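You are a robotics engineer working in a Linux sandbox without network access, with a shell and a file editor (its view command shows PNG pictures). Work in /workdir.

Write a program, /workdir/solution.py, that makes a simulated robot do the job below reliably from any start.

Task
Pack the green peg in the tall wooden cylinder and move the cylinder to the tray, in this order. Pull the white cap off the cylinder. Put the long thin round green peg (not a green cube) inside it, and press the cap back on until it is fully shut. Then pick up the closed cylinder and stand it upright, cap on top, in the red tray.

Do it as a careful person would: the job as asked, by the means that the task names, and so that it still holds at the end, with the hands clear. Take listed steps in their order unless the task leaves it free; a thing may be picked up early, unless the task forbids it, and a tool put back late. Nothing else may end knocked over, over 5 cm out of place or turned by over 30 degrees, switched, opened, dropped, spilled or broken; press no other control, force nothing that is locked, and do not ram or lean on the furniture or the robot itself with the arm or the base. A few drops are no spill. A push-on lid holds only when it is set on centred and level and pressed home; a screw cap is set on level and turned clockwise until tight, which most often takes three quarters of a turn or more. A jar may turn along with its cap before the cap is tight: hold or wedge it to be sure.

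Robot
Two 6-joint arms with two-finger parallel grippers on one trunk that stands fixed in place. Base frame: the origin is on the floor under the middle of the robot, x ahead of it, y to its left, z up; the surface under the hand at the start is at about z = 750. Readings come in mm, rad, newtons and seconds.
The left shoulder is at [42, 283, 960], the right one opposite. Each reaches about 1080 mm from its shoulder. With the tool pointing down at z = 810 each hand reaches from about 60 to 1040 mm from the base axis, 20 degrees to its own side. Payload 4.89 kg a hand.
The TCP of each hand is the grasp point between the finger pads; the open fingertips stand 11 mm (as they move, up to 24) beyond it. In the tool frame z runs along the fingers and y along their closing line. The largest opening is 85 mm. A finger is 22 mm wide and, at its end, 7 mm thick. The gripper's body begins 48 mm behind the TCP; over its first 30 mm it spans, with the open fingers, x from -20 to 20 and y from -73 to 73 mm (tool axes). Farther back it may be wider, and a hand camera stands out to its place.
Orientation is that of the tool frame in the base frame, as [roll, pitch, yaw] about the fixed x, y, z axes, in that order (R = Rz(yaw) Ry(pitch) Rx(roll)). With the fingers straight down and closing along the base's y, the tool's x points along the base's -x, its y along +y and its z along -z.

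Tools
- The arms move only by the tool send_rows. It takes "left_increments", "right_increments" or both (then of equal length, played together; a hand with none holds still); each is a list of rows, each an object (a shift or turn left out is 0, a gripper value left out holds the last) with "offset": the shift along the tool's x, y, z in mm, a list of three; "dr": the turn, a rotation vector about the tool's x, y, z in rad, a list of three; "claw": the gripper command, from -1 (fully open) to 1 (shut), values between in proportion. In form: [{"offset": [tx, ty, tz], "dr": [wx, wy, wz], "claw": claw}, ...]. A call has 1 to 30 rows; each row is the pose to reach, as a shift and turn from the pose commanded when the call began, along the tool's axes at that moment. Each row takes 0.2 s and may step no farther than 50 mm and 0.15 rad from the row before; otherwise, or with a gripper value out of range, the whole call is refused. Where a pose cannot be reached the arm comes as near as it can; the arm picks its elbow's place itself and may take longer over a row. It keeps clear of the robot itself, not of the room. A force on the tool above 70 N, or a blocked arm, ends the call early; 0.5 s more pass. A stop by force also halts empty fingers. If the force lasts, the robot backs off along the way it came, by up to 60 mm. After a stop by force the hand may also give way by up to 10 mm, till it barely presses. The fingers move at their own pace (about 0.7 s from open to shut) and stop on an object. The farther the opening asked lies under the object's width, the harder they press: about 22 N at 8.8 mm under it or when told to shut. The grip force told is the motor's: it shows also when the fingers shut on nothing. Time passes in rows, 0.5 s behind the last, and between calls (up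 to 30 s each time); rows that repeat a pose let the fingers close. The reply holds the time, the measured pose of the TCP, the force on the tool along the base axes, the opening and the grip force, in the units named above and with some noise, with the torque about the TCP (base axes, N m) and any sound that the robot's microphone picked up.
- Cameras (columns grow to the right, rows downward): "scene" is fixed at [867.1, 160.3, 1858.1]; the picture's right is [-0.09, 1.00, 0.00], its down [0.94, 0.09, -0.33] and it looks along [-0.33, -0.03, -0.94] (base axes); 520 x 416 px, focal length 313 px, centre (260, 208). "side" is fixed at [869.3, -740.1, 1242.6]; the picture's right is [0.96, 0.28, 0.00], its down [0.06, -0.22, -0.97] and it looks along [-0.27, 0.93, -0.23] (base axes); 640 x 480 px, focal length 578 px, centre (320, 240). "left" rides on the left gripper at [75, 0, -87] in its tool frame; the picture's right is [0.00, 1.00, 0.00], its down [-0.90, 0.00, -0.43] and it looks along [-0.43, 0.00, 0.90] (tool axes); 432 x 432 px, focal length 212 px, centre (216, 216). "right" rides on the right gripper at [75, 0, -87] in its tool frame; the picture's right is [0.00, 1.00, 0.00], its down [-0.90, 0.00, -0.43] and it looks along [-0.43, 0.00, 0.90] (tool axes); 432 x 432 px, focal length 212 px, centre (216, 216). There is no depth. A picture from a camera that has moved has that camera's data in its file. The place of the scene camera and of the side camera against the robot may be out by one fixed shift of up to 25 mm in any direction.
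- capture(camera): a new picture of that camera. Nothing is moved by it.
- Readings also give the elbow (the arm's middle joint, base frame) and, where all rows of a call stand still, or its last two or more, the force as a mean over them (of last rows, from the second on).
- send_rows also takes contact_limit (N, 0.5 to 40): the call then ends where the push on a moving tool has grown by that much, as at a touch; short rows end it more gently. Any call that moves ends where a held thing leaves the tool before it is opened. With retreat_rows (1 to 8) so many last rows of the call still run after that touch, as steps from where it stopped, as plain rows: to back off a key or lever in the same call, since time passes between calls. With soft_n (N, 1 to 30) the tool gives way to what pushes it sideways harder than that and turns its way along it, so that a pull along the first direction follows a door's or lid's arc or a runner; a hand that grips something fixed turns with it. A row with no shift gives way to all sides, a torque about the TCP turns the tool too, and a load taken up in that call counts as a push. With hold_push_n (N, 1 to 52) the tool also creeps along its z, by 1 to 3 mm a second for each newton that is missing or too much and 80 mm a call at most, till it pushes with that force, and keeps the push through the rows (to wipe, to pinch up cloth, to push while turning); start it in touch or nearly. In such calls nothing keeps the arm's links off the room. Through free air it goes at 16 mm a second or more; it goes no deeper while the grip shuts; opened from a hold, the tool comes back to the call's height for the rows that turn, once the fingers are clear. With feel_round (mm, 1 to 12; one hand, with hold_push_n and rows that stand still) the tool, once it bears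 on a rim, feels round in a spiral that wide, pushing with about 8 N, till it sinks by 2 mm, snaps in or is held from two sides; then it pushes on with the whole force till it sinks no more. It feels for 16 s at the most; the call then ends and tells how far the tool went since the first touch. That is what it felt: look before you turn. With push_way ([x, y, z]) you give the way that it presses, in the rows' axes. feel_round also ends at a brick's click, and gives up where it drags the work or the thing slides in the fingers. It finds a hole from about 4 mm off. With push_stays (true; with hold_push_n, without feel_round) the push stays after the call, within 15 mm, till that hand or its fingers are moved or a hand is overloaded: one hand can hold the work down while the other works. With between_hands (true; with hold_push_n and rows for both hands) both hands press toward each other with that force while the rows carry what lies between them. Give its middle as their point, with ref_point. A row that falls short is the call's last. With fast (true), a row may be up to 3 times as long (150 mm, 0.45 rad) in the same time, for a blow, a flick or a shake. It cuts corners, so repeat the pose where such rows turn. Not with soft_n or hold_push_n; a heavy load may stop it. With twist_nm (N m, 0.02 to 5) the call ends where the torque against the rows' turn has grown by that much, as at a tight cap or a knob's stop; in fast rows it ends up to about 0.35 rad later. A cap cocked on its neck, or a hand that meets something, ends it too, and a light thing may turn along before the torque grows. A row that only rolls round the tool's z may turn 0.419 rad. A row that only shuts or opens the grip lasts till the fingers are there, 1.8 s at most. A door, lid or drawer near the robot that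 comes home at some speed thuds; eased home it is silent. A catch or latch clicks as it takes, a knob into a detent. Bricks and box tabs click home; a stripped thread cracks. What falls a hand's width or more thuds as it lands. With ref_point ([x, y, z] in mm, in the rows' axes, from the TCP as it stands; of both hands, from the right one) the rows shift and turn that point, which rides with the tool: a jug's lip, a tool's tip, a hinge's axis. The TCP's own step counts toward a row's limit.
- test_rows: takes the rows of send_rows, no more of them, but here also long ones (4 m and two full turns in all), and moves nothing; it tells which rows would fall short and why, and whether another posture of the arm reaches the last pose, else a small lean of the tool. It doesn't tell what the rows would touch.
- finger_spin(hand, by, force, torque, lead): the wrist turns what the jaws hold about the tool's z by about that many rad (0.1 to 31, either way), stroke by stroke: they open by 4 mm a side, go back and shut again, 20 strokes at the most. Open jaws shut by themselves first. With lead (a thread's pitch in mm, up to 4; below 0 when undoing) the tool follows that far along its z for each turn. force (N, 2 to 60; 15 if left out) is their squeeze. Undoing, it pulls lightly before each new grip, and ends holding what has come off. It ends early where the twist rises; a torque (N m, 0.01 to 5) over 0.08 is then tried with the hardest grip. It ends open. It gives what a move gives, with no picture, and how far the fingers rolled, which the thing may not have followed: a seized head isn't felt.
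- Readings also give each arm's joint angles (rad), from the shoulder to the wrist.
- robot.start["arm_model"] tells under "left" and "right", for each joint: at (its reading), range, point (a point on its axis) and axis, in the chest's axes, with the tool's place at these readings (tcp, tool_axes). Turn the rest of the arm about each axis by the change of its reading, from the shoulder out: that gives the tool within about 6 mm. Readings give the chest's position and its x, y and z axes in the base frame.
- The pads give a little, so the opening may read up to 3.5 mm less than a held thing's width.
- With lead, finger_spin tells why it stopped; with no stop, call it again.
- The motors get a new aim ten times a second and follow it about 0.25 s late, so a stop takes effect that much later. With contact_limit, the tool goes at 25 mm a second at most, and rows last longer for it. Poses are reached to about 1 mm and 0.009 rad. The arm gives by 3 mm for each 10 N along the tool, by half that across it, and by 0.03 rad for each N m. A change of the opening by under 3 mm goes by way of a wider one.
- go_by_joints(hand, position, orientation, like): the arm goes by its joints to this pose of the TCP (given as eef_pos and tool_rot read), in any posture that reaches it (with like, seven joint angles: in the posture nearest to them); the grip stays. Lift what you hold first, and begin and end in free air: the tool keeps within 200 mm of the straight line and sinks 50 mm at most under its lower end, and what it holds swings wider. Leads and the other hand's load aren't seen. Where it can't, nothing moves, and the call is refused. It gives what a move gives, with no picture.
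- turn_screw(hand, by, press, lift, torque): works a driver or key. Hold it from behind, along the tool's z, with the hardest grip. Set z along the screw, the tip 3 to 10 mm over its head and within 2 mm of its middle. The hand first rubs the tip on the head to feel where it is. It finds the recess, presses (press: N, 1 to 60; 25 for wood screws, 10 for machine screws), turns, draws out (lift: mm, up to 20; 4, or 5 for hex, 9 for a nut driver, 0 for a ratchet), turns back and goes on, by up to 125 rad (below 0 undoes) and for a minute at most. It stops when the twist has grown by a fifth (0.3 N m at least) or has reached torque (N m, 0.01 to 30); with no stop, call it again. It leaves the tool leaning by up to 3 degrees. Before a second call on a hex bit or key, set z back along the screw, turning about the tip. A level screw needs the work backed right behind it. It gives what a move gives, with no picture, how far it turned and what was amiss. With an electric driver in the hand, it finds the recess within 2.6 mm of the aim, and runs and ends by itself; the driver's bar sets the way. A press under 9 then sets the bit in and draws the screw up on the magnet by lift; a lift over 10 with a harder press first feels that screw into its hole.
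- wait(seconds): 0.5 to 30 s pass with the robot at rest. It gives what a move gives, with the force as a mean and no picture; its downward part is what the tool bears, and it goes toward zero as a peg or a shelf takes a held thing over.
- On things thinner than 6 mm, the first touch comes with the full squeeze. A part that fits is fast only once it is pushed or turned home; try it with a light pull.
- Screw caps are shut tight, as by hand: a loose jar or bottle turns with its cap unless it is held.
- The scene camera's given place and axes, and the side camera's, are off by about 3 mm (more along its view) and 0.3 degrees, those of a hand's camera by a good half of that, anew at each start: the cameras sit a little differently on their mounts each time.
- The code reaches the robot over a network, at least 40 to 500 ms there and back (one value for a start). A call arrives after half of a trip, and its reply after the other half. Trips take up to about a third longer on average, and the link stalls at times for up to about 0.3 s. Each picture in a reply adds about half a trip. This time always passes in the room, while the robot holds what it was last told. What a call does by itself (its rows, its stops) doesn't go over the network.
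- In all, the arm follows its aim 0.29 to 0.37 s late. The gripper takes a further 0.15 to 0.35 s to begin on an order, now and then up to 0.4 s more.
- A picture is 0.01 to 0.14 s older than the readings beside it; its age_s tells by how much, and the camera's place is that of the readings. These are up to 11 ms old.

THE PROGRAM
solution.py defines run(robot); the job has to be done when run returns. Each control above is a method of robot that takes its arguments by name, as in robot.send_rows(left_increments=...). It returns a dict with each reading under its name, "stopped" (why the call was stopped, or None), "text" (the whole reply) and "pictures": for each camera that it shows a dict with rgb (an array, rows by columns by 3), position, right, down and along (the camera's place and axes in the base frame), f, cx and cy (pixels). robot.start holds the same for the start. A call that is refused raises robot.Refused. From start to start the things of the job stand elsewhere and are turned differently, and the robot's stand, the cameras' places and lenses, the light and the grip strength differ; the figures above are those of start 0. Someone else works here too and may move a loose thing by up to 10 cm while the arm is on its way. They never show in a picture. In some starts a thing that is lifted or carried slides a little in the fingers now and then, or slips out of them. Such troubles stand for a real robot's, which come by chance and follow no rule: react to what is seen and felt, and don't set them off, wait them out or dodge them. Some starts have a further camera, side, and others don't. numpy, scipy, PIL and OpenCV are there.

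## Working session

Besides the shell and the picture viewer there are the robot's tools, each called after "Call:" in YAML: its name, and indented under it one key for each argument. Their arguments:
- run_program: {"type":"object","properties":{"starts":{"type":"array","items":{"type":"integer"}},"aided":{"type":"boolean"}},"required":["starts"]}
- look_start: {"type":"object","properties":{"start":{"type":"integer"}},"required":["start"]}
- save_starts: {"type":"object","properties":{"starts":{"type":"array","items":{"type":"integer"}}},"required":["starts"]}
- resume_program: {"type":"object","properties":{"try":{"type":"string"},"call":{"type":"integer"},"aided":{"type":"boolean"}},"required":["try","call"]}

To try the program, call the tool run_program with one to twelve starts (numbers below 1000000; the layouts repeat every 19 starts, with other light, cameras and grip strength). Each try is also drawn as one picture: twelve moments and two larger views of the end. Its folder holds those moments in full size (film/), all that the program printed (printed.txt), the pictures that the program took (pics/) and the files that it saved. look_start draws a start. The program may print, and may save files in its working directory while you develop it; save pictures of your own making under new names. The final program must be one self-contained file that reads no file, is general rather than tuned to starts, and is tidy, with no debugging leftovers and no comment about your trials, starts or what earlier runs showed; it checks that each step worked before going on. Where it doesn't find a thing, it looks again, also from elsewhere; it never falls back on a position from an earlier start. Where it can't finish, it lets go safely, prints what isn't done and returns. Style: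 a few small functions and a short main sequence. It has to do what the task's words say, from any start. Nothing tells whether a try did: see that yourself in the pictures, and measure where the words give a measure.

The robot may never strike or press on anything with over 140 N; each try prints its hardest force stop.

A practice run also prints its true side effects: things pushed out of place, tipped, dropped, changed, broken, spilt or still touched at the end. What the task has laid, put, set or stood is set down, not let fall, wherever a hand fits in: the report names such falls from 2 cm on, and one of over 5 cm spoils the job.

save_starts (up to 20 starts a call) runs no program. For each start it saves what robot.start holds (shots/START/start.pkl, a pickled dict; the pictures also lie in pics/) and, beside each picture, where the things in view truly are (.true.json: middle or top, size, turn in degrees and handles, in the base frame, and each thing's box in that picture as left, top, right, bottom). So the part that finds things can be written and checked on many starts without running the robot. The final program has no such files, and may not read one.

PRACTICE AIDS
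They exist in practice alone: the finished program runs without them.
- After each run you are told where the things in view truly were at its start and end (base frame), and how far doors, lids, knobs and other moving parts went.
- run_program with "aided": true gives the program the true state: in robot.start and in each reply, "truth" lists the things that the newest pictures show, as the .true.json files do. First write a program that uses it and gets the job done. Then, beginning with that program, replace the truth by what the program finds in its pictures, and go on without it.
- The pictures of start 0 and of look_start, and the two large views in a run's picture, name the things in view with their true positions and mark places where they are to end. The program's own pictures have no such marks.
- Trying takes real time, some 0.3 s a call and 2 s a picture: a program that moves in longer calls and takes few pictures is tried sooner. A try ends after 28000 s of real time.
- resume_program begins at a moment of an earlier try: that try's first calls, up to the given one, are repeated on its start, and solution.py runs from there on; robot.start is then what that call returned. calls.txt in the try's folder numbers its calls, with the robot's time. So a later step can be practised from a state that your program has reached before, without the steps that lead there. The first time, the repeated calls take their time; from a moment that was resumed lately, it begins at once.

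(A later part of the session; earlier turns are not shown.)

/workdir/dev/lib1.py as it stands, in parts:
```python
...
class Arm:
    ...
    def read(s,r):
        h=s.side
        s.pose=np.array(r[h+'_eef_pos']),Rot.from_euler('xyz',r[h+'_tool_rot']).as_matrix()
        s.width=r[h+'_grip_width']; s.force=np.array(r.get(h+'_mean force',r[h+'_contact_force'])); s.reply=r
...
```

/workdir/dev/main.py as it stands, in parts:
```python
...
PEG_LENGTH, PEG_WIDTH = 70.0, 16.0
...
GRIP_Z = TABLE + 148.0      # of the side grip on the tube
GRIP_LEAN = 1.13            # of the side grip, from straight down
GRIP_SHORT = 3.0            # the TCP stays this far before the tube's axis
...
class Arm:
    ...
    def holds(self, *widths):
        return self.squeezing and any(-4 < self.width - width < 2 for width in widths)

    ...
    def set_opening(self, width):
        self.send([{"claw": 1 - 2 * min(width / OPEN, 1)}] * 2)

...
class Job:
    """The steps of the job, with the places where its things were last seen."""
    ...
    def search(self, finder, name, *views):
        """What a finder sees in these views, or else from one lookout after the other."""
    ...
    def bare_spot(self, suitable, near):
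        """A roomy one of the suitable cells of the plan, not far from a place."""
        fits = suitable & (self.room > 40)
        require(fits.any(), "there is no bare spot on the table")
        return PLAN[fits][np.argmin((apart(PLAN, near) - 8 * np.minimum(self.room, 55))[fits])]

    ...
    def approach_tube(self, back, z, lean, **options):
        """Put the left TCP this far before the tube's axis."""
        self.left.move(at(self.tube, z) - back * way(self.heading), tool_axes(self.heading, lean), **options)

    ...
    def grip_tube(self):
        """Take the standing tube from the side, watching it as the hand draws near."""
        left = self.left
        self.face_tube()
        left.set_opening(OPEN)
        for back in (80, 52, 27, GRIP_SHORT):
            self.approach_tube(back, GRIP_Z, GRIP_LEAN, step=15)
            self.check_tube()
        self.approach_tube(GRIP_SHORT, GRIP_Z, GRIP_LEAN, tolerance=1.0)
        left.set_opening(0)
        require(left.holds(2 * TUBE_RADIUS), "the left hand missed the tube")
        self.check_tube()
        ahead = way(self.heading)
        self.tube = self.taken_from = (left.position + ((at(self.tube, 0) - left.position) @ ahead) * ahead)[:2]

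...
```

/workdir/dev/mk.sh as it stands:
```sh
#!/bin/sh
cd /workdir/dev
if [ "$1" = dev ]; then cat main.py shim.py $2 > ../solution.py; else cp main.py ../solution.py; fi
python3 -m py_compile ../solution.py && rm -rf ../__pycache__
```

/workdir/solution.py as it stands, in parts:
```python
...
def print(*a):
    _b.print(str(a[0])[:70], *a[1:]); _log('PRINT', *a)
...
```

```bash
cd /workdir/dev; sed -i 's/apart(PLAN, near) - 8 \* np.minimum(self.room, 55)/apart(PLAN, near) - 20 * np.minimum(self.room, 55)/' main.py; python3 t13.py | cut -c1-75
cat > x4.py <<'E'

# ---- experiment: the peg is let fall beside the tube once
_at = Job.approach_tube; _once = [0]
def _drop(self, back, z, lean, **o):
    _at(self, back, z, lean, **o)
    if self.left.holds(PEG_WIDTH) and not _once[0] and back == 85:
        _once[0] = 1
        self.left.set_opening(30); self.left.set_opening(0)
Job.approach_tube = _drop
E
./mk.sh dev x4.py
```

```text
0 tube [968  99] peg [524 -29] -> [ 688 -210] moved-peg re-moves 0 none 0 [
1 tube [1022   94] peg [574 -29] -> [ 674 -224] moved-peg re-moves 0 none 0
2 tube [739 -57] peg [624 -29] -> [ 672 -210] moved-peg re-moves 1 none 0 [
3 tube [802  74] peg [524 -29] -> [ 686 -212] moved-peg re-moves 0 none 0 [
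4 tube [977 176] peg [574 -29] -> [ 676 -222] moved-peg re-moves 0 none 0 [
5 tube [921  41] peg [574 -79] -> [ 622 -264] moved-peg re-moves 1 none 0 [
6 tube [847 117] peg [524 -29] -> [ 686 -212] moved-peg re-moves 0 none 0 [
7 tube [1010  132] peg [574  21] -> [ 730 -164] moved-peg re-moves 0 none 0
8 tube [915  72] peg [624 -29] -> [ 680 -218] moved-peg re-moves 1 none 0 [
9 tube [968 128] peg [574 -78] -> [ 626 -262] moved-peg re-moves 2 none 0 [
10 tube [907 101] peg [524 -29] -> [ 688 -210] moved-peg re-moves 0 none 0 
11 tube [933  39] peg [574 -29] -> [ 680 -218] moved-peg re-moves 0 none 0 
12 tube [893 161] peg [574  21] -> [ 732 -162] moved-peg re-moves 0 none 0 
13 tube [999  64] peg [574 -78] -> [ 634 -260] moved-peg re-moves 0 none 0 
14 tube [700 -53] peg [574 -29] -> [700 -53] moved-peg re-moves 10 none 0 [
15 tube [959  27] peg [574 -79] -> [ 628 -262] moved-peg re-moves 0 none 0 
16 tube [946  99] peg [574 -79] -> [ 622 -258] moved-peg re-moves 1 none 0 
17 tube [860  75] peg [524 -29] -> [ 684 -214] moved-peg re-moves 0 none 0 
18 tube [966 185] peg [574  22] -> [ 732 -162] moved-peg re-moves 0 none 0 
```

Call:
run_program:
  starts: [88,89,91,92,93,94]
  aided: true

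```text
start 88: the program ran to its end; ended at 332 s after 210 calls; force stops 0; side effects: none; picture: runs/017_start88/film.png
truly, at the start (base frame, mm): wooden cylinder middle [893.0, 161.0, 868.0], turned 126.0 degrees; thin peg middle [574.0, 22.0, 758.0], turned -87.0 degrees; tray red top [692.0, 96.0, 754.0], turned 90.0 degrees
truly, at the end (base frame, mm): wooden cylinder middle [693.0, 97.0, 872.0], turned 115.0 degrees; thin peg middle [690.0, 96.0, 797.0], turned -73.0 degrees; tray red top [693.0, 96.0, 754.0], turned 91.0 degrees; white cylinder cap middle [693.0, 97.0, 981.0], turned 113.0 degrees; bottle cap middle [523.0, 94.0, 778.0], turned -129.0 degrees; hazelnut drink bottle middle [464.0, 143.0, 779.0], turned -129.0 degrees; cube middle [567.0, 106.0, 762.0], turned 96.0 degrees; cube middle [489.0, 242.0, 762.0], turned 148.0 degrees; cube middle [494.0, 30.0, 762.0], turned 141.0 degrees; cube middle [397.0, 107.0, 762.0], turned 130.0 degrees; cube middle [472.0, 293.0, 762.0], turned 147.0 degrees; cube middle [639.0, 303.0, 787.0], turned 148.0 degrees; cube middle [394.0, 272.0, 762.0], turned 132.0 degrees; cube middle [347.0, 66.0, 762.0], turned 145.0 degrees; cube middle [603.0, -20.0, 762.0], turned 107.0 degrees; sorting tray middle [693.0, 96.0, 764.0], turned 91.0 degrees
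Setback: the peg has moved.
Setback: the peg slipped out.
Done: the closed tube stands in the tray with the peg inside.

start 89: the program ran to its end; ended at 387 s after 192 calls; force stops 0; side effects: none; picture: runs/017_start89/film.png
truly, at the start (base frame, mm): wooden cylinder middle [999.0, 64.0, 868.0], turned -65.0 degrees; thin peg middle [574.0, -78.0, 758.0], turned -87.0 degrees; tray red top [660.0, 30.0, 754.0], turned 90.0 degrees
truly, at the end (base frame, mm): wooden cylinder middle [658.0, 32.0, 872.0], turned -73.0 degrees; thin peg middle [660.0, 37.0, 797.0], turned -125.0 degrees; tray red top [660.0, 30.0, 754.0], turned 90.0 degrees; white cylinder cap middle [658.0, 32.0, 981.0], turned -74.0 degrees; hazelnut drink bottle middle [464.0, 43.0, 779.0], turned -129.0 degrees; cube middle [489.0, 142.0, 762.0], turned 148.0 degrees; bottle cap middle [523.0, -6.0, 778.0], turned -129.0 degrees; cube middle [472.0, 193.0, 762.0], turned 147.0 degrees; cube middle [394.0, 172.0, 762.0], turned 132.0 degrees; cube middle [567.0, 6.0, 762.0], turned 96.0 degrees; cube middle [397.0, 7.0, 762.0], turned 130.0 degrees; cube middle [640.0, 203.0, 787.0], turned 148.0 degrees; cube middle [603.0, 221.0, 762.0], turned 132.0 degrees; cube middle [494.0, -70.0, 762.0], turned 141.0 degrees; cube middle [641.0, 201.0, 762.0], turned 103.0 degrees; cube middle [347.0, -34.0, 762.0], turned 145.0 degrees
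Setback: the peg slipped out.
Done: the closed tube stands in the tray with the peg inside.

start 91: the program ran to its end; ended at 326 s after 197 calls; force stops 0; side effects: none; picture: runs/017_start91/film.png
truly, at the start (base frame, mm): wooden cylinder middle [959.0, 27.0, 868.0], turned -164.0 degrees; thin peg middle [574.0, -79.0, 758.0], turned -87.0 degrees; tray red top [660.0, 30.0, 754.0], turned 90.0 degrees; cube middle [640.0, 203.0, 787.0], turned 148.0 degrees
truly, at the end (base frame, mm): wooden cylinder middle [655.0, 29.0, 872.0], turned -176.0 degrees; thin peg middle [656.0, 34.0, 797.0], turned 166.0 degrees; tray red top [660.0, 30.0, 754.0], turned 90.0 degrees; white cylinder cap middle [655.0, 29.0, 981.0], turned -176.0 degrees; hazelnut drink bottle middle [464.0, 43.0, 779.0], turned -129.0 degrees; cube middle [489.0, 142.0, 762.0], turned 148.0 degrees; bottle cap middle [523.0, -6.0, 778.0], turned -129.0 degrees; cube middle [472.0, 193.0, 762.0], turned 147.0 degrees; cube middle [394.0, 172.0, 762.0], turned 132.0 degrees; cube middle [567.0, 6.0, 762.0], turned 96.0 degrees; cube middle [397.0, 7.0, 762.0], turned 130.0 degrees; cube middle [640.0, 203.0, 787.0], turned 148.0 degrees; cube middle [494.0, -70.0, 762.0], turned 141.0 degrees; cube middle [603.0, 220.0, 762.0], turned 132.0 degrees; cube middle [641.0, 201.0, 762.0], turned 103.0 degrees; cube middle [347.0, -34.0, 762.0], turned 145.0 degrees
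Setback: the peg slipped out.
Done: the closed tube stands in the tray with the peg inside.

start 92: the program ran to its end; ended at 322 s after 197 calls; force stops 0; side effects: none; picture: runs/017_start92/film.png
truly, at the start (base frame, mm): wooden cylinder middle [946.0, 99.0, 868.0], turned 56.0 degrees; thin peg middle [574.0, -78.0, 758.0], turned -87.0 degrees; tray red top [660.0, 30.0, 754.0], turned 90.0 degrees
truly, at the end (base frame, mm): wooden cylinder middle [654.0, 30.0, 872.0], turned 46.0 degrees; thin peg middle [652.0, 28.0, 797.0], turned -76.0 degrees; tray red top [660.0, 30.0, 754.0], turned 90.0 degrees; white cylinder cap middle [654.0, 30.0, 981.0], turned 46.0 degrees; hazelnut drink bottle middle [464.0, 43.0, 779.0], turned -129.0 degrees; bottle cap middle [523.0, -6.0, 778.0], turned -129.0 degrees; cube middle [489.0, 142.0, 762.0], turned 148.0 degrees; cube middle [472.0, 193.0, 762.0], turned 147.0 degrees; cube middle [567.0, 6.0, 762.0], turned 96.0 degrees; cube middle [394.0, 172.0, 762.0], turned 132.0 degrees; cube middle [397.0, 7.0, 762.0], turned 130.0 degrees; cube middle [640.0, 203.0, 787.0], turned 148.0 degrees; cube middle [494.0, -70.0, 762.0], turned 141.0 degrees; cube middle [603.0, 221.0, 762.0], turned 132.0 degrees; cube middle [641.0, 201.0, 762.0], turned 103.0 degrees; cube middle [347.0, -34.0, 762.0], turned 145.0 degrees
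Setback: the peg slipped out.
Done: the closed tube stands in the tray with the peg inside.

start 93: the program ran to its end; ended at 328 s after 201 calls; force stops 0; side effects: none; picture: runs/017_start93/film.png
truly, at the start (base frame, mm): wooden cylinder middle [860.0, 75.0, 868.0], turned 178.0 degrees; thin peg middle [524.0, -29.0, 758.0], turned -87.0 degrees; tray red top [610.0, 80.0, 754.0], turned 90.0 degrees
truly, at the end (base frame, mm): wooden cylinder middle [611.0, 80.0, 872.0], turned 173.0 degrees; thin peg middle [623.0, 85.0, 797.0], turned -69.0 degrees; tray red top [610.0, 79.0, 754.0], turned 90.0 degrees; white cylinder cap middle [611.0, 80.0, 981.0], turned 173.0 degrees; hazelnut drink bottle middle [414.0, 93.0, 779.0], turned -129.0 degrees; bottle cap middle [473.0, 44.0, 778.0], turned -129.0 degrees; cube middle [439.0, 192.0, 762.0], turned 148.0 degrees; cube middle [422.0, 243.0, 762.0], turned 147.0 degrees; cube middle [517.0, 56.0, 762.0], turned 96.0 degrees; cube middle [344.0, 222.0, 762.0], turned 132.0 degrees; cube middle [347.0, 57.0, 762.0], turned 130.0 degrees; cube middle [590.0, 253.0, 787.0], turned 148.0 degrees; cube middle [444.0, -20.0, 762.0], turned 141.0 degrees; cube middle [553.0, 270.0, 762.0], turned 132.0 degrees; cube middle [297.0, 16.0, 762.0], turned 145.0 degrees; cube middle [591.0, 251.0, 762.0], turned 103.0 degrees
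Setback: the peg has moved.
Setback: the peg slipped out.
Done: the closed tube stands in the tray with the peg inside.

start 94: the program ran to its end; ended at 361 s after 203 calls; force stops 0; side effects: none; picture: runs/017_start94/film.png
truly, at the start (base frame, mm): wooden cylinder middle [966.0, 185.0, 868.0], turned -11.0 degrees; thin peg middle [574.0, 21.0, 758.0], turned -87.0 degrees; tray red top [660.0, 130.0, 754.0], turned 90.0 degrees; cube middle [426.0, -75.0, 762.0], turned 123.0 degrees
truly, at the end (base frame, mm): wooden cylinder middle [657.0, 126.0, 872.0], turned -17.0 degrees; thin peg middle [663.0, 129.0, 798.0], turned -154.0 degrees; tray red top [660.0, 130.0, 754.0], turned 90.0 degrees; white cylinder cap middle [657.0, 126.0, 981.0], turned -16.0 degrees; hazelnut drink bottle middle [464.0, 143.0, 779.0], turned -129.0 degrees; bottle cap middle [523.0, 94.0, 778.0], turned -129.0 degrees; cube middle [489.0, 242.0, 762.0], turned 148.0 degrees; cube middle [397.0, 107.0, 762.0], turned 130.0 degrees; cube middle [567.0, 106.0, 762.0], turned 96.0 degrees; cube middle [472.0, 293.0, 762.0], turned 147.0 degrees; cube middle [394.0, 272.0, 762.0], turned 132.0 degrees; cube middle [494.0, 30.0, 762.0], turned 141.0 degrees; cube middle [640.0, 303.0, 787.0], turned 148.0 degrees; cube middle [347.0, 66.0, 762.0], turned 145.0 degrees; cube middle [603.0, 320.0, 762.0], turned 132.0 degrees; sorting tray middle [660.0, 130.0, 764.0], turned 90.0 degrees
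Setback: the peg slipped out.
Done: the closed tube stands in the tray with the peg inside.
```

```bash
cd /workdir/dev; python3 ev.py 017 | grep -v "first touch\|peg-tcp" | cut -c1-200; grep -n "tray red" ../runs/017_start88/log.txt ../runs/017_start93/log.txt
```

```text
start88 tube-tray [  2.   1. 118.] peg [ -3.  -1. -75.] cap [  0.  -1. 109.] t 331.9
     #53 park_right/travel/move SLIDE white  rel 6 tilt 0
     #65 pick_peg/grip_peg/move MOVED thin p by [34. 36.  0.] to [608.  58. 758.] tilt 90 hand [572.  23. 838.]->[577.  23. 817.]
        Setback: the peg has moved.
     #86 put_peg_in/_drop/set_opening MOVED thin p by [ -31.  -18. -276.] to [ 641. -143.  758.] tilt 90 hand [ 658. -116. 1037.]->[ 658. -116. 1037.]
        Setback: the peg slipped out.
     #168 press_cap_on/set_cap_on/lower SLIDE white  rel 13 tilt 1
start89 tube-tray [ -2.   2. 118.] peg [  2.   5. -75.] cap [  0.   0. 109.] t 386.3
     #76 put_peg_in/_drop/set_opening MOVED thin p by [  60.   70. -278.] to [ 641. -149.  758.] tilt 90 hand [ 568. -207. 1036.]->[ 568. -207. 1036.]
        Setback: the peg slipped out.
start91 tube-tray [ -5.  -1. 118.] peg [  1.   5. -75.] cap [  0.   0. 109.] t 325.8
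     #53 park_right/travel/move SLIDE white  rel 6 tilt 0
     #75 put_peg_in/_drop/set_opening MOVED thin p by [ -21.   50. -276.] to [ 561. -161.  758.] tilt 90 hand [ 568. -199. 1036.]->[ 568. -199. 1036.]
        Setback: the peg slipped out.
start92 tube-tray [ -5.   0. 118.] peg [ -2.  -2. -75.] cap [  0.   1. 109.] t 321.5
     #75 put_peg_in/_drop/set_opening MOVED thin p by [ -39.    9. -280.] to [ 540. -214.  758.] tilt 90 hand [ 564. -210. 1037.]->[ 564. -210. 1037.]
        Setback: the peg slipped out.
start93 tube-tray [  1.   0. 118.] peg [ 12.   5. -75.] cap [ -1.   1. 109.] t 327.9
     #64 pick_peg/grip_peg/move MOVED thin p by [98. -1.  0.] to [622. -30. 758.] tilt 90 hand [526. -27. 839.]->[526. -28. 818.]
        Setback: the peg has moved.
     #84 put_peg_in/_drop/set_opening MOVED thin p by [  18.  -50. -275.] to [ 652. -218.  758.] tilt 90 hand [ 621. -158. 1036.]->[ 621. -158. 1036.]
        Setback: the peg slipped out.
start94 tube-tray [ -3.  -4. 118.] peg [  6.   3. -74.] cap [  0.   0. 109.] t 361.3
     #75 put_peg_in/_drop/set_opening MOVED thin p by [  59.    3. -275.] to [ 734. -121.  758.] tilt 90 hand [ 660. -115. 1036.]->[ 661. -114. 1036.]
        Setback: the peg slipped out.
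../runs/017_start88/log.txt:3:        T tray red [692.  96. 754.] None 90.0
../runs/017_start93/log.txt:3:        T tray red [610.  80. 754.] None 90.0
```

View /workdir/runs/017_start89/film.png

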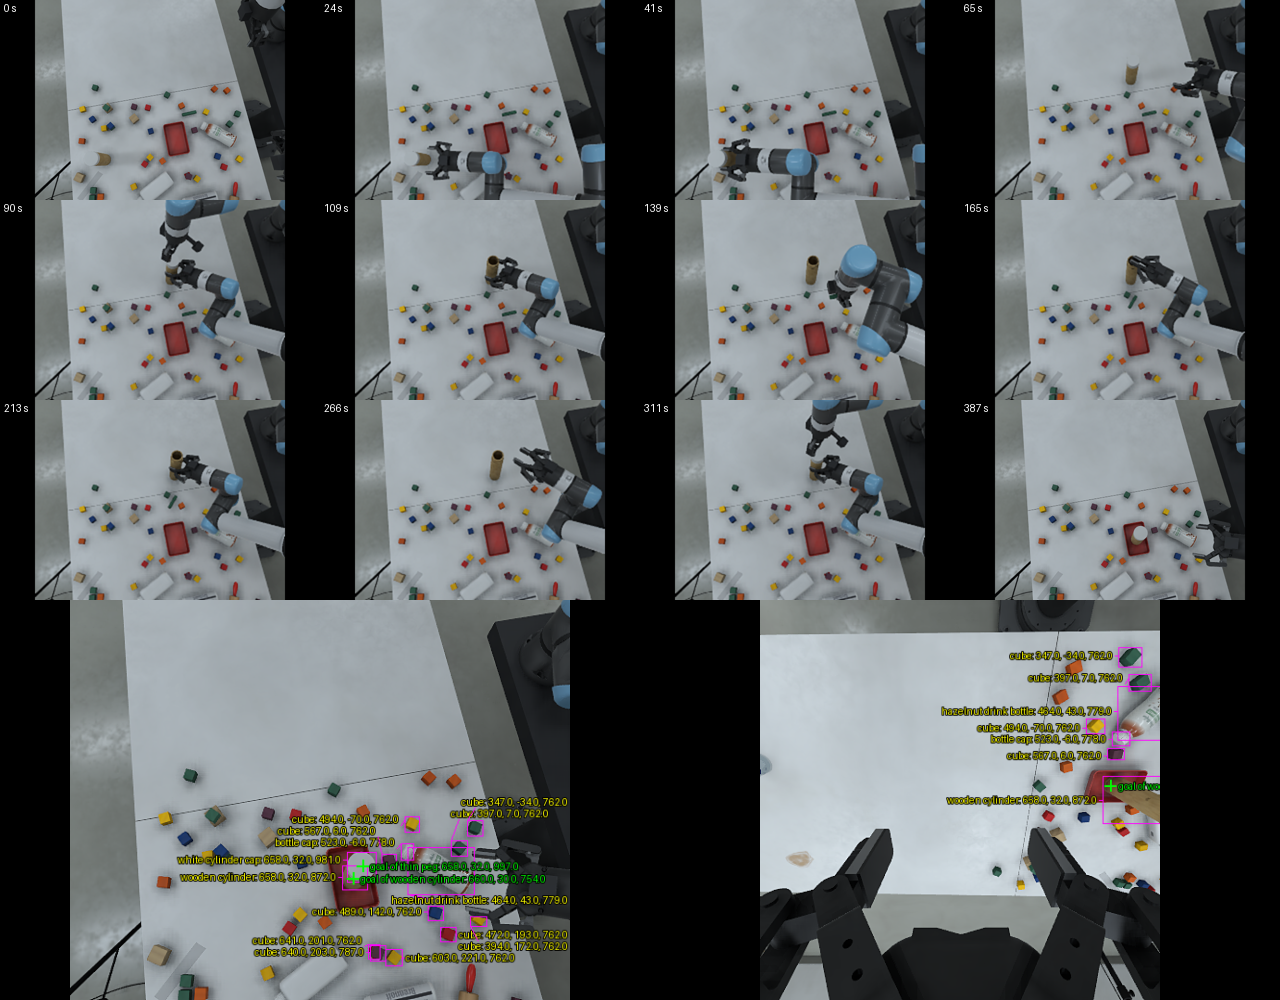

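```bash
cd /workdir/dev; ./mk.sh dev
```

```text
(no output)
```

Call:
run_program:
  starts: [95,96,97,98,99,100,101,102,103,104,105,109]
  aided: true

```text
start 95: the program ran to its end; ended at 240 s after 143 calls; force stops 0; side effects: none; picture: runs/018_start95/film.png
truly, at the start (base frame, mm): wooden cylinder middle [968.0, 99.0, 868.0], turned -57.0 degrees; thin peg middle [524.0, -29.0, 758.0], turned -87.0 degrees; tray red top [610.0, 80.0, 754.0], turned 90.0 degrees
truly, at the end (base frame, mm): wooden cylinder middle [609.0, 81.0, 872.0], turned -67.0 degrees; thin peg middle [610.0, 80.0, 797.0], turned -64.0 degrees; tray red top [610.0, 80.0, 754.0], turned 90.0 degrees; white cylinder cap middle [609.0, 81.0, 981.0], turned -69.0 degrees; hazelnut drink bottle middle [414.0, 93.0, 779.0], turned -129.0 degrees; bottle cap middle [473.0, 44.0, 778.0], turned -129.0 degrees; cube middle [439.0, 192.0, 762.0], turned 148.0 degrees; cube middle [422.0, 243.0, 762.0], turned 147.0 degrees; cube middle [517.0, 56.0, 762.0], turned 96.0 degrees; cube middle [347.0, 57.0, 762.0], turned 130.0 degrees; cube middle [344.0, 222.0, 762.0], turned 132.0 degrees; cube middle [590.0, 253.0, 787.0], turned 148.0 degrees; cube middle [444.0, -20.0, 762.0], turned 141.0 degrees; cube middle [553.0, 270.0, 762.0], turned 132.0 degrees; cube middle [297.0, 16.0, 762.0], turned 145.0 degrees; cube middle [591.0, 251.0, 762.0], turned 103.0 degrees
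Done: the closed tube stands in the tray with the peg inside.

start 96: the program ran to its end; ended at 243 s after 142 calls; force stops 0; side effects: none; picture: runs/018_start96/film.png
truly, at the start (base frame, mm): wooden cylinder middle [1022.0, 94.0, 868.0], turned 133.0 degrees; thin peg middle [574.0, -28.0, 758.0], turned -87.0 degrees; tray red top [660.0, 80.0, 754.0], turned 90.0 degrees
truly, at the end (base frame, mm): wooden cylinder middle [662.0, 79.0, 872.0], turned 128.0 degrees; thin peg middle [668.0, 75.0, 797.0], turned -57.0 degrees; tray red top [660.0, 80.0, 754.0], turned 90.0 degrees; white cylinder cap middle [662.0, 79.0, 981.0], turned 127.0 degrees; hazelnut drink bottle middle [464.0, 93.0, 779.0], turned -129.0 degrees; bottle cap middle [523.0, 44.0, 778.0], turned -129.0 degrees; cube middle [489.0, 192.0, 762.0], turned 148.0 degrees; cube middle [472.0, 243.0, 762.0], turned 147.0 degrees; cube middle [397.0, 57.0, 762.0], turned 130.0 degrees; cube middle [567.0, 56.0, 762.0], turned 96.0 degrees; cube middle [394.0, 222.0, 762.0], turned 132.0 degrees; cube middle [640.0, 253.0, 787.0], turned 148.0 degrees; cube middle [494.0, -20.0, 762.0], turned 141.0 degrees; cube middle [347.0, 16.0, 762.0], turned 145.0 degrees; cube middle [603.0, 271.0, 762.0], turned 132.0 degrees; cube middle [641.0, 251.0, 762.0], turned 103.0 degrees
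Done: the closed tube stands in the tray with the peg inside.

start 97: the program ran to its end; ended at 227 s after 144 calls; force stops 0; side effects: none; picture: runs/018_start97/film.png
truly, at the start (base frame, mm): wooden cylinder middle [739.0, -57.0, 868.0], turned 25.0 degrees; thin peg middle [624.0, -29.0, 758.0], turned -87.0 degrees; tray red top [710.0, 80.0, 754.0], turned 90.0 degrees
truly, at the end (base frame, mm): wooden cylinder middle [707.0, 78.0, 872.0], turned 34.0 degrees; thin peg middle [707.0, 78.0, 797.0], turned -94.0 degrees; tray red top [710.0, 80.0, 754.0], turned 90.0 degrees; white cylinder cap middle [707.0, 78.0, 981.0], turned 35.0 degrees; hazelnut drink bottle middle [514.0, 93.0, 779.0], turned -129.0 degrees; bottle cap middle [573.0, 44.0, 778.0], turned -129.0 degrees; cube middle [539.0, 192.0, 762.0], turned 148.0 degrees; cube middle [522.0, 243.0, 762.0], turned 147.0 degrees; cube middle [617.0, 56.0, 762.0], turned 96.0 degrees; cube middle [447.0, 57.0, 762.0], turned 130.0 degrees; cube middle [444.0, 222.0, 762.0], turned 132.0 degrees; cube middle [690.0, 253.0, 787.0], turned 148.0 degrees; cube middle [544.0, -20.0, 762.0], turned 141.0 degrees; cube middle [397.0, 16.0, 762.0], turned 145.0 degrees; cube middle [653.0, 270.0, 762.0], turned 132.0 degrees; sorting tray middle [710.0, 80.0, 764.0], turned 90.0 degrees
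Done: the closed tube stands in the tray with the peg inside.

start 98: the program ran to its end; ended at 242 s after 142 calls; force stops 0; side effects: none; picture: runs/018_start98/film.png
truly, at the start (base frame, mm): wooden cylinder middle [802.0, 74.0, 868.0], turned -142.0 degrees; thin peg middle [524.0, -29.0, 758.0], turned -87.0 degrees; tray red top [625.0, 61.0, 754.0], turned -93.0 degrees; cube middle [590.0, 253.0, 787.0], turned 148.0 degrees; white cylinder cap middle [802.0, 74.0, 977.0], turned -142.0 degrees
truly, at the end (base frame, mm): wooden cylinder middle [626.0, 57.0, 872.0], turned -149.0 degrees; thin peg middle [631.0, 60.0, 798.0], turned -90.0 degrees; tray red top [625.0, 61.0, 754.0], turned -93.0 degrees; white cylinder cap middle [626.0, 57.0, 981.0], turned -149.0 degrees; hazelnut drink bottle middle [414.0, 93.0, 779.0], turned -129.0 degrees; bottle cap middle [473.0, 44.0, 778.0], turned -129.0 degrees; cube middle [439.0, 192.0, 762.0], turned 148.0 degrees; cube middle [517.0, 56.0, 762.0], turned 96.0 degrees; cube middle [422.0, 243.0, 762.0], turned 147.0 degrees; cube middle [347.0, 57.0, 762.0], turned 130.0 degrees; cube middle [590.0, 253.0, 787.0], turned 148.0 degrees; cube middle [344.0, 222.0, 762.0], turned 132.0 degrees; cube middle [444.0, -20.0, 762.0], turned 141.0 degrees; cube middle [553.0, 270.0, 762.0], turned 132.0 degrees; cube middle [591.0, 251.0, 762.0], turned 103.0 degrees; cube middle [297.0, 16.0, 762.0], turned 145.0 degrees
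Done: the closed tube stands in the tray with the peg inside.

start 99: the program ran to its end; ended at 236 s after 147 calls; force stops 0; side effects: none; picture: runs/018_start99/film.png
truly, at the start (base frame, mm): wooden cylinder middle [977.0, 176.0, 868.0], turned 162.0 degrees; thin peg middle [574.0, -29.0, 758.0], turned -87.0 degrees; tray red top [660.0, 80.0, 754.0], turned 90.0 degrees
truly, at the end (base frame, mm): wooden cylinder middle [663.0, 83.0, 872.0], turned 152.0 degrees; thin peg middle [661.0, 77.0, 797.0], turned -93.0 degrees; tray red top [660.0, 80.0, 754.0], turned 90.0 degrees; white cylinder cap middle [663.0, 83.0, 981.0], turned 151.0 degrees; hazelnut drink bottle middle [464.0, 93.0, 779.0], turned -129.0 degrees; bottle cap middle [523.0, 44.0, 778.0], turned -129.0 degrees; cube middle [489.0, 192.0, 762.0], turned 148.0 degrees; cube middle [472.0, 243.0, 762.0], turned 147.0 degrees; cube middle [567.0, 56.0, 762.0], turned 96.0 degrees; cube middle [397.0, 57.0, 762.0], turned 130.0 degrees; cube middle [394.0, 222.0, 762.0], turned 132.0 degrees; cube middle [640.0, 253.0, 787.0], turned 148.0 degrees; cube middle [494.0, -20.0, 762.0], turned 141.0 degrees; cube middle [603.0, 270.0, 762.0], turned 132.0 degrees; cube middle [347.0, 16.0, 762.0], turned 145.0 degrees; cube middle [641.0, 251.0, 762.0], turned 103.0 degrees
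Done: the closed tube stands in the tray with the peg inside.

start 100: the program ran to its end; ended at 259 s after 141 calls; force stops 0; side effects: none; picture: runs/018_start100/film.png
truly, at the start (base frame, mm): wooden cylinder middle [921.0, 41.0, 868.0], turned 0.0 degrees; thin peg middle [574.0, -79.0, 758.0], turned -87.0 degrees; tray red top [660.0, 30.0, 754.0], turned 90.0 degrees
truly, at the end (base frame, mm): wooden cylinder middle [656.0, 34.0, 872.0], turned -6.0 degrees; thin peg middle [655.0, 26.0, 797.0], turned -79.0 degrees; tray red top [660.0, 30.0, 754.0], turned 90.0 degrees; white cylinder cap middle [656.0, 34.0, 981.0], turned -6.0 degrees; hazelnut drink bottle middle [464.0, 43.0, 779.0], turned -129.0 degrees; cube middle [489.0, 142.0, 762.0], turned 148.0 degrees; bottle cap middle [523.0, -6.0, 778.0], turned -129.0 degrees; cube middle [472.0, 193.0, 762.0], turned 147.0 degrees; cube middle [394.0, 172.0, 762.0], turned 132.0 degrees; cube middle [567.0, 6.0, 762.0], turned 96.0 degrees; cube middle [397.0, 7.0, 762.0], turned 130.0 degrees; cube middle [640.0, 203.0, 787.0], turned 148.0 degrees; cube middle [603.0, 220.0, 762.0], turned 132.0 degrees; cube middle [494.0, -70.0, 762.0], turned 141.0 degrees; cube middle [641.0, 201.0, 762.0], turned 103.0 degrees; cube middle [347.0, -34.0, 762.0], turned 145.0 degrees
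Done: the closed tube stands in the tray with the peg inside.

start 101: the program ran to its end; ended at 246 s after 149 calls; force stops 0; side effects: none; picture: runs/018_start101/film.png
truly, at the start (base frame, mm): wooden cylinder middle [847.0, 117.0, 868.0], turned 80.0 degrees; thin peg middle [524.0, -29.0, 758.0], turned -87.0 degrees; tray red top [610.0, 80.0, 754.0], turned 90.0 degrees
truly, at the end (base frame, mm): wooden cylinder middle [606.0, 80.0, 872.0], turned 73.0 degrees; thin peg middle [606.0, 80.0, 797.0], turned -101.0 degrees; tray red top [610.0, 80.0, 754.0], turned 90.0 degrees; white cylinder cap middle [606.0, 80.0, 981.0], turned 73.0 degrees; hazelnut drink bottle middle [414.0, 93.0, 779.0], turned -129.0 degrees; bottle cap middle [473.0, 44.0, 778.0], turned -129.0 degrees; cube middle [439.0, 192.0, 762.0], turned 148.0 degrees; cube middle [422.0, 243.0, 762.0], turned 147.0 degrees; cube middle [517.0, 56.0, 762.0], turned 96.0 degrees; cube middle [344.0, 222.0, 762.0], turned 132.0 degrees; cube middle [347.0, 57.0, 762.0], turned 130.0 degrees; cube middle [590.0, 253.0, 787.0], turned 148.0 degrees; cube middle [444.0, -20.0, 762.0], turned 141.0 degrees; cube middle [553.0, 270.0, 762.0], turned 132.0 degrees; cube middle [297.0, 16.0, 762.0], turned 145.0 degrees; cube middle [591.0, 251.0, 762.0], turned 103.0 degrees
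Done: the closed tube stands in the tray with the peg inside.

start 102: the program ran to its end; ended at 245 s after 153 calls; force stops 0; side effects: none; picture: runs/018_start102/film.png
truly, at the start (base frame, mm): wooden cylinder middle [1010.0, 132.0, 868.0], turned -171.0 degrees; thin peg middle [574.0, 21.0, 758.0], turned -87.0 degrees; tray red top [660.0, 130.0, 754.0], turned 90.0 degrees
truly, at the end (base frame, mm): wooden cylinder middle [664.0, 136.0, 872.0], turned -168.0 degrees; thin peg middle [675.0, 134.0, 797.0], turned -43.0 degrees; tray red top [660.0, 130.0, 754.0], turned 90.0 degrees; white cylinder cap middle [664.0, 136.0, 981.0], turned -164.0 degrees; hazelnut drink bottle middle [464.0, 143.0, 779.0], turned -129.0 degrees; bottle cap middle [523.0, 94.0, 778.0], turned -129.0 degrees; cube middle [489.0, 242.0, 762.0], turned 148.0 degrees; cube middle [397.0, 107.0, 762.0], turned 130.0 degrees; cube middle [472.0, 293.0, 762.0], turned 147.0 degrees; cube middle [567.0, 106.0, 762.0], turned 96.0 degrees; cube middle [394.0, 272.0, 762.0], turned 132.0 degrees; cube middle [494.0, 30.0, 762.0], turned 141.0 degrees; cube middle [640.0, 303.0, 787.0], turned 148.0 degrees; cube middle [347.0, 66.0, 762.0], turned 145.0 degrees; cube middle [603.0, 320.0, 762.0], turned 132.0 degrees; sorting tray middle [660.0, 130.0, 764.0], turned 90.0 degrees
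Setback: the peg has moved.
Done: the closed tube stands in the tray with the peg inside.

start 103: the program ran to its end; ended at 239 s after 144 calls; force stops 0; side effects: none; picture: runs/018_start103/film.png
truly, at the start (base frame, mm): wooden cylinder middle [915.0, 72.0, 868.0], turned 161.0 degrees; thin peg middle [624.0, -29.0, 758.0], turned -87.0 degrees; tray red top [710.0, 80.0, 754.0], turned 90.0 degrees
truly, at the end (base frame, mm): wooden cylinder middle [708.0, 81.0, 872.0], turned 163.0 degrees; thin peg middle [713.0, 79.0, 797.0], turned -87.0 degrees; tray red top [710.0, 80.0, 754.0], turned 90.0 degrees; white cylinder cap middle [708.0, 81.0, 981.0], turned 163.0 degrees; hazelnut drink bottle middle [514.0, 93.0, 779.0], turned -129.0 degrees; bottle cap middle [573.0, 44.0, 778.0], turned -129.0 degrees; cube middle [539.0, 192.0, 762.0], turned 148.0 degrees; cube middle [522.0, 243.0, 762.0], turned 147.0 degrees; cube middle [617.0, 56.0, 762.0], turned 96.0 degrees; cube middle [447.0, 57.0, 762.0], turned 130.0 degrees; cube middle [444.0, 222.0, 762.0], turned 132.0 degrees; cube middle [690.0, 253.0, 787.0], turned 148.0 degrees; cube middle [544.0, -20.0, 762.0], turned 141.0 degrees; cube middle [397.0, 16.0, 762.0], turned 145.0 degrees; cube middle [653.0, 270.0, 762.0], turned 132.0 degrees; sorting tray middle [710.0, 80.0, 764.0], turned 90.0 degrees
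Done: the closed tube stands in the tray with the peg inside.

start 104: the program ran to its end; ended at 258 s after 147 calls; force stops 0; side effects: none; picture: runs/018_start104/film.png
truly, at the start (base frame, mm): wooden cylinder middle [968.0, 128.0, 868.0], turned 172.0 degrees; thin peg middle [574.0, -79.0, 758.0], turned -87.0 degrees; tray red top [660.0, 30.0, 754.0], turned 90.0 degrees
truly, at the end (base frame, mm): wooden cylinder middle [657.0, 28.0, 872.0], turned 159.0 degrees; thin peg middle [653.0, 29.0, 797.0], turned -97.0 degrees; tray red top [660.0, 30.0, 754.0], turned 90.0 degrees; white cylinder cap middle [657.0, 28.0, 981.0], turned 160.0 degrees; hazelnut drink bottle middle [464.0, 43.0, 779.0], turned -129.0 degrees; cube middle [489.0, 142.0, 762.0], turned 148.0 degrees; bottle cap middle [523.0, -6.0, 778.0], turned -129.0 degrees; cube middle [472.0, 193.0, 762.0], turned 147.0 degrees; cube middle [394.0, 172.0, 762.0], turned 132.0 degrees; cube middle [567.0, 6.0, 762.0], turned 96.0 degrees; cube middle [397.0, 7.0, 762.0], turned 130.0 degrees; cube middle [640.0, 203.0, 787.0], turned 148.0 degrees; cube middle [494.0, -70.0, 762.0], turned 141.0 degrees; cube middle [603.0, 220.0, 762.0], turned 132.0 degrees; cube middle [641.0, 201.0, 762.0], turned 103.0 degrees; cube middle [347.0, -34.0, 762.0], turned 145.0 degrees
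Done: the closed tube stands in the tray with the peg inside.

start 105: the program ran to its end; ended at 259 s after 154 calls; force stops 0; side effects: none; picture: runs/018_start105/film.png
truly, at the start (base frame, mm): wooden cylinder middle [907.0, 101.0, 868.0], turned 88.0 degrees; thin peg middle [524.0, -29.0, 758.0], turned -87.0 degrees; tray red top [610.0, 80.0, 754.0], turned 90.0 degrees
truly, at the end (base frame, mm): wooden cylinder middle [614.0, 75.0, 872.0], turned 84.0 degrees; thin peg middle [617.0, 77.0, 797.0], turned -95.0 degrees; tray red top [610.0, 80.0, 754.0], turned 90.0 degrees; white cylinder cap middle [614.0, 75.0, 981.0], turned 83.0 degrees; hazelnut drink bottle middle [414.0, 93.0, 779.0], turned -129.0 degrees; bottle cap middle [473.0, 44.0, 778.0], turned -129.0 degrees; cube middle [439.0, 192.0, 762.0], turned 148.0 degrees; cube middle [422.0, 243.0, 762.0], turned 147.0 degrees; cube middle [517.0, 56.0, 762.0], turned 96.0 degrees; cube middle [347.0, 57.0, 762.0], turned 130.0 degrees; cube middle [344.0, 222.0, 762.0], turned 132.0 degrees; cube middle [590.0, 253.0, 787.0], turned 148.0 degrees; cube middle [444.0, -20.0, 762.0], turned 141.0 degrees; cube middle [553.0, 270.0, 762.0], turned 132.0 degrees; cube middle [297.0, 16.0, 762.0], turned 145.0 degrees; cube middle [591.0, 251.0, 762.0], turned 103.0 degrees
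Done: the closed tube stands in the tray with the peg inside.

start 109: the program ran to its end; ended at 254 s after 148 calls; force stops 0; side effects: none; picture: runs/018_start109/film.png
truly, at the start (base frame, mm): wooden cylinder middle [700.0, -53.0, 868.0], turned -74.0 degrees; thin peg middle [574.0, -29.0, 758.0], turned -87.0 degrees; tray red top [660.0, 80.0, 754.0], turned 90.0 degrees; white cylinder cap middle [700.0, -53.0, 977.0], turned -74.0 degrees
truly, at the end (base frame, mm): wooden cylinder middle [664.0, 81.0, 872.0], turned -66.0 degrees; thin peg middle [668.0, 81.0, 797.0], turned -41.0 degrees; tray red top [660.0, 80.0, 754.0], turned 90.0 degrees; white cylinder cap middle [664.0, 81.0, 981.0], turned -66.0 degrees; hazelnut drink bottle middle [464.0, 93.0, 779.0], turned -129.0 degrees; bottle cap middle [523.0, 44.0, 778.0], turned -129.0 degrees; cube middle [489.0, 192.0, 762.0], turned 148.0 degrees; cube middle [472.0, 243.0, 762.0], turned 147.0 degrees; cube middle [567.0, 56.0, 762.0], turned 96.0 degrees; cube middle [397.0, 57.0, 762.0], turned 130.0 degrees; cube middle [394.0, 222.0, 762.0], turned 132.0 degrees; cube middle [640.0, 253.0, 787.0], turned 148.0 degrees; cube middle [494.0, -20.0, 762.0], turned 141.0 degrees; cube middle [603.0, 270.0, 762.0], turned 132.0 degrees; cube middle [347.0, 16.0, 762.0], turned 145.0 degrees; cube middle [641.0, 251.0, 762.0], turned 103.0 degrees
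Done: the closed tube stands in the tray with the peg inside.
```

```bash
cd /workdir/dev; ls ../runs | tail -14; python3 ev.py 018 | grep -v "first touch\|peg-tcp" | cut -c1-200; diff main.py main_016.py | head -60; wc -l main.py ../solution.py
```

```text
017_start93
017_start94
018_start100
018_start101
018_start102
018_start103
018_start104
018_start105
018_start109
018_start95
018_start96
018_start97
018_start98
018_start99
start100 tube-tray [ -4.   4. 118.] peg [ -1.  -8. -75.] cap [  0.   0. 109.] t 259.3
start101 tube-tray [ -4.   0. 118.] peg [  0.   0. -75.] cap [  0.   0. 109.] t 246.3
start102 tube-tray [  5.   5. 118.] peg [ 11.  -2. -75.] cap [  0.   0. 109.] t 244.6
     #22 make_tube_handy/carry_tube/move SLIDE wooden rel -20 tilt 0
     #53 leave_tube/set_tube_down/lower SLIDE wooden rel 0 tilt 0
     #61 grip_peg/travel/move MOVED thin p by [58.  3.  0.] to [632.  24. 758.] tilt 90 hand [ 573.   24. 1090.]->[571.  24. 837.]
        Setback: the peg has moved.
     #140 stand_in_tray/carry_tube/move SLIDE wooden rel -40 tilt 1
start103 tube-tray [ -2.   1. 118.] peg [  5.  -2. -75.] cap [ -1.   0. 109.] t 239.3
     #99 hold_tube_for_cap/travel/move SLIDE white  rel 5 tilt 0
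start104 tube-tray [ -3.  -3. 118.] peg [ -4.   2. -75.] cap [  0.   0. 109.] t 257.9
start105 tube-tray [  4.  -4. 118.] peg [  3.   1. -75.] cap [ -1.   0. 109.] t 259.1
     #137 stand_in_tray/carry_tube/move SLIDE wooden rel -48 tilt 0
start109 tube-tray [  4.   0. 118.] peg [  4.   1. -75.] cap [  0.   0. 109.] t 253.8
start95 tube-tray [ -1.   1. 118.] peg [  1.  -1. -75.] cap [  0.  -1. 109.] t 239.7
start96 tube-tray [  2.  -1. 118.] peg [  6.  -4. -75.] cap [  0.   0. 109.] t 242.5
     #103 press_cap_on/set_cap_on/push SLIDE white  rel 18 tilt 0
start97 tube-tray [ -3.  -1. 118.] peg [  0.  -1. -75.] cap [  0.  -1. 109.] t 227.4
start98 tube-tray [  1.  -4. 118.] peg [  5.   3. -74.] cap [  0.   0. 109.] t 241.7
     #128 stand_in_tray/carry_tube/move SLIDE wooden rel -65 tilt 3
start99 tube-tray [  3.   3. 118.] peg [ -2.  -6. -75.] cap [  0.   0. 109.] t 236.3
23,25d22
< LOOK_Z = TABLE + 470.0      # the fingers pass over the carried tube
< WRIST_BEHIND = 242.0        # behind the TCP
< WRIST_REACH = 820.0         # from an arm's base, with the TCP at TRAVEL_Z
27c24
< LOW_REACH = (550.0, 905.0)  # from an arm's base, for work just over the table
---
> SIDE_REACH = (550.0, 1000.0)    # from an arm's base, for the side grip
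278,283d274
<     def overhead(self, position, axes):
<         """The point over a pose, or the nearest one within reach, that is above all things on the table."""
<         wrist = at(position - WRIST_BEHIND * axes[:, 2], 0) - at(self.base, 0)
<         excess = max(1 - WRIST_REACH / np.linalg.norm(wrist), 0)
<         return at(position, max(position[2], TRAVEL_Z)) - excess * wrist
< 
288c279
<             self.move(self.overhead(self.position - back * self.axes[:, 2], self.axes), tolerance=60)
---
>             self.move(at(self.position - back * self.axes[:, 2], TRAVEL_Z), tolerance=60)
293d283
<         self.move(self.overhead(position, axes), axes)
295c285,286
<             self.move(position, axes)
---
>             self.move(at(position, TRAVEL_Z), axes, tolerance=60)
>         self.move(position, axes)
312c303
<         self.travel(at(place, LOOK_Z), tool_axes(0, 0.45))
---
>         self.travel(at(place, TABLE + 470), tool_axes(0, 0.45))
337c328
<         self.right.travel(at(self.right.base + (460, 0), LOOK_Z), tool_axes(0, 0))
---
>         self.right.travel(at(self.right.base + (460, 0), TRAVEL_Z), tool_axes(0, 0))
361c352
<         return PLAN[fits][np.argmin((apart(PLAN, near) - 20 * np.minimum(self.room, 55))[fits])]
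---
>         return PLAN[fits][np.argmin((apart(PLAN, near) - 8 * np.minimum(self.room, 55))[fits])]
434c425
<         return np.min([CAP_REACH - apart(places, self.right.base), reach - LOW_REACH[0], LOW_REACH[1] - reach,
---
>         return np.min([CAP_REACH - apart(places, self.right.base), reach - SIDE_REACH[0], SIDE_REACH[1] - reach,
526c517
<         require(apart(self.peg, left.base) < LOW_REACH[1], "the peg is out of reach")
---
>         require(apart(self.peg, left.base) < CAP_REACH + 100, "the peg is out of reach")
  659 main.py
  701 ../solution.py
 1360 total
```

```bash
cd /workdir/dev; python3 - <<'E'
s=open('main.py').read()
def rep(a,b):
    global s
    assert s.count(a)==1,(a,s.count(a))
    s=s.replace(a,b)
rep('''        self.approach_tube(GRIP_SHORT, GRIP_Z, GRIP_LEAN, tolerance=1.0)
        left.set_opening(0)
''','''        self.approach_tube(GRIP_SHORT, GRIP_Z, GRIP_LEAN, tolerance=1.0)
        self.taken_from = self.tube
        left.set_opening(0)
''')
rep('self.tube = self.taken_from = (left.position','self.tube = (left.position')
open('main.py','w').write(s)
import ast,re
t=ast.parse(s)
names=[n.name for n in ast.walk(t) if isinstance(n,(ast.FunctionDef,ast.ClassDef))]+re.findall(r'\b[A-Z][A-Z_]{2,}\b',s)
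print('used once:',sorted({n for n in names if len(re.findall(r'\b'+n+r'\b',s))<2}))
print('longest line',max(map(len,s.split('\n'))))
print([l for l in s.split('\n') if re.search(r'open\(|truth|trial|start \d|debug|import',l)])
E
./mk.sh; cmp main.py ../solution.py && sed -n 1,40p ../solution.py; md5sum ../solution.py
```

```text
used once: ['INTER_LINEAR', 'run']
longest line 116
['import cv2', 'import numpy as np', 'from scipy.spatial.transform import Rotation']
"""Pack the green peg in the wooden tube, press the cap on, and stand the tube in the red tray.

The left hand handles the tube and the peg, the right hand the cap. Lengths are in mm, in the base frame.
"""
import cv2
import numpy as np
from scipy.spatial.transform import Rotation

TABLE = 750.0
TUBE_RADIUS = 25.7
SHOULDER, MOUTH, CAP_TOP = 213.0, 236.0, 240.0      # heights over the tube's foot
CAP_WIDTH = 53.0
PEG_LENGTH, PEG_WIDTH = 70.0, 16.0
PEG_Z = TABLE + PEG_WIDTH / 2
TRAY_SIZE, TRAY_HEIGHT = (152.0, 102.0), 26.0

GRIP_Z = TABLE + 148.0      # of the side grip on the tube
GRIP_LEAN = 1.13            # of the side grip, from straight down
GRIP_SHORT = 3.0            # the TCP stays this far before the tube's axis
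PEG_BEYOND = 18.0           # a peg taken from the table lies this far beyond the TCP
CARRY_Z = GRIP_Z + 155.0    # the carried tube clears the things on the table, even if it slides
TRAVEL_Z = TABLE + 340.0    # the fingers pass over the standing tube
LOOK_Z = TABLE + 470.0      # the fingers pass over the carried tube
WRIST_BEHIND = 242.0        # behind the TCP
WRIST_REACH = 820.0         # from an arm's base, with the TCP at TRAVEL_Z
CAP_REACH = 800.0           # from an arm's base, for work on the cap from above
LOW_REACH = (550.0, 905.0)  # from an arm's base, for work just over the table
HAND_ROOM, WRIST_ROOM = 125.0, 150.0    # between the tube and an arm that picks the peg up
OPEN, PEG_OPENING = 85.0, 26.0
TRIES = 5

UP = np.array([0.0, 0.0, 1.0])
CELL = 2.0
PLAN = np.stack(np.meshgrid(np.arange(250, 1200, CELL), np.arange(-600, 600, CELL), indexing="ij"), -1)
LOOKOUTS = [(440, 200), (440, -100), (640, 150), (620, -100), (300, 50), (500, 420)]


class Setback(Exception):
    """A step did not work out."""

cb9b0be9201b73a7647d461b6fc1c937  ../solution.py
```

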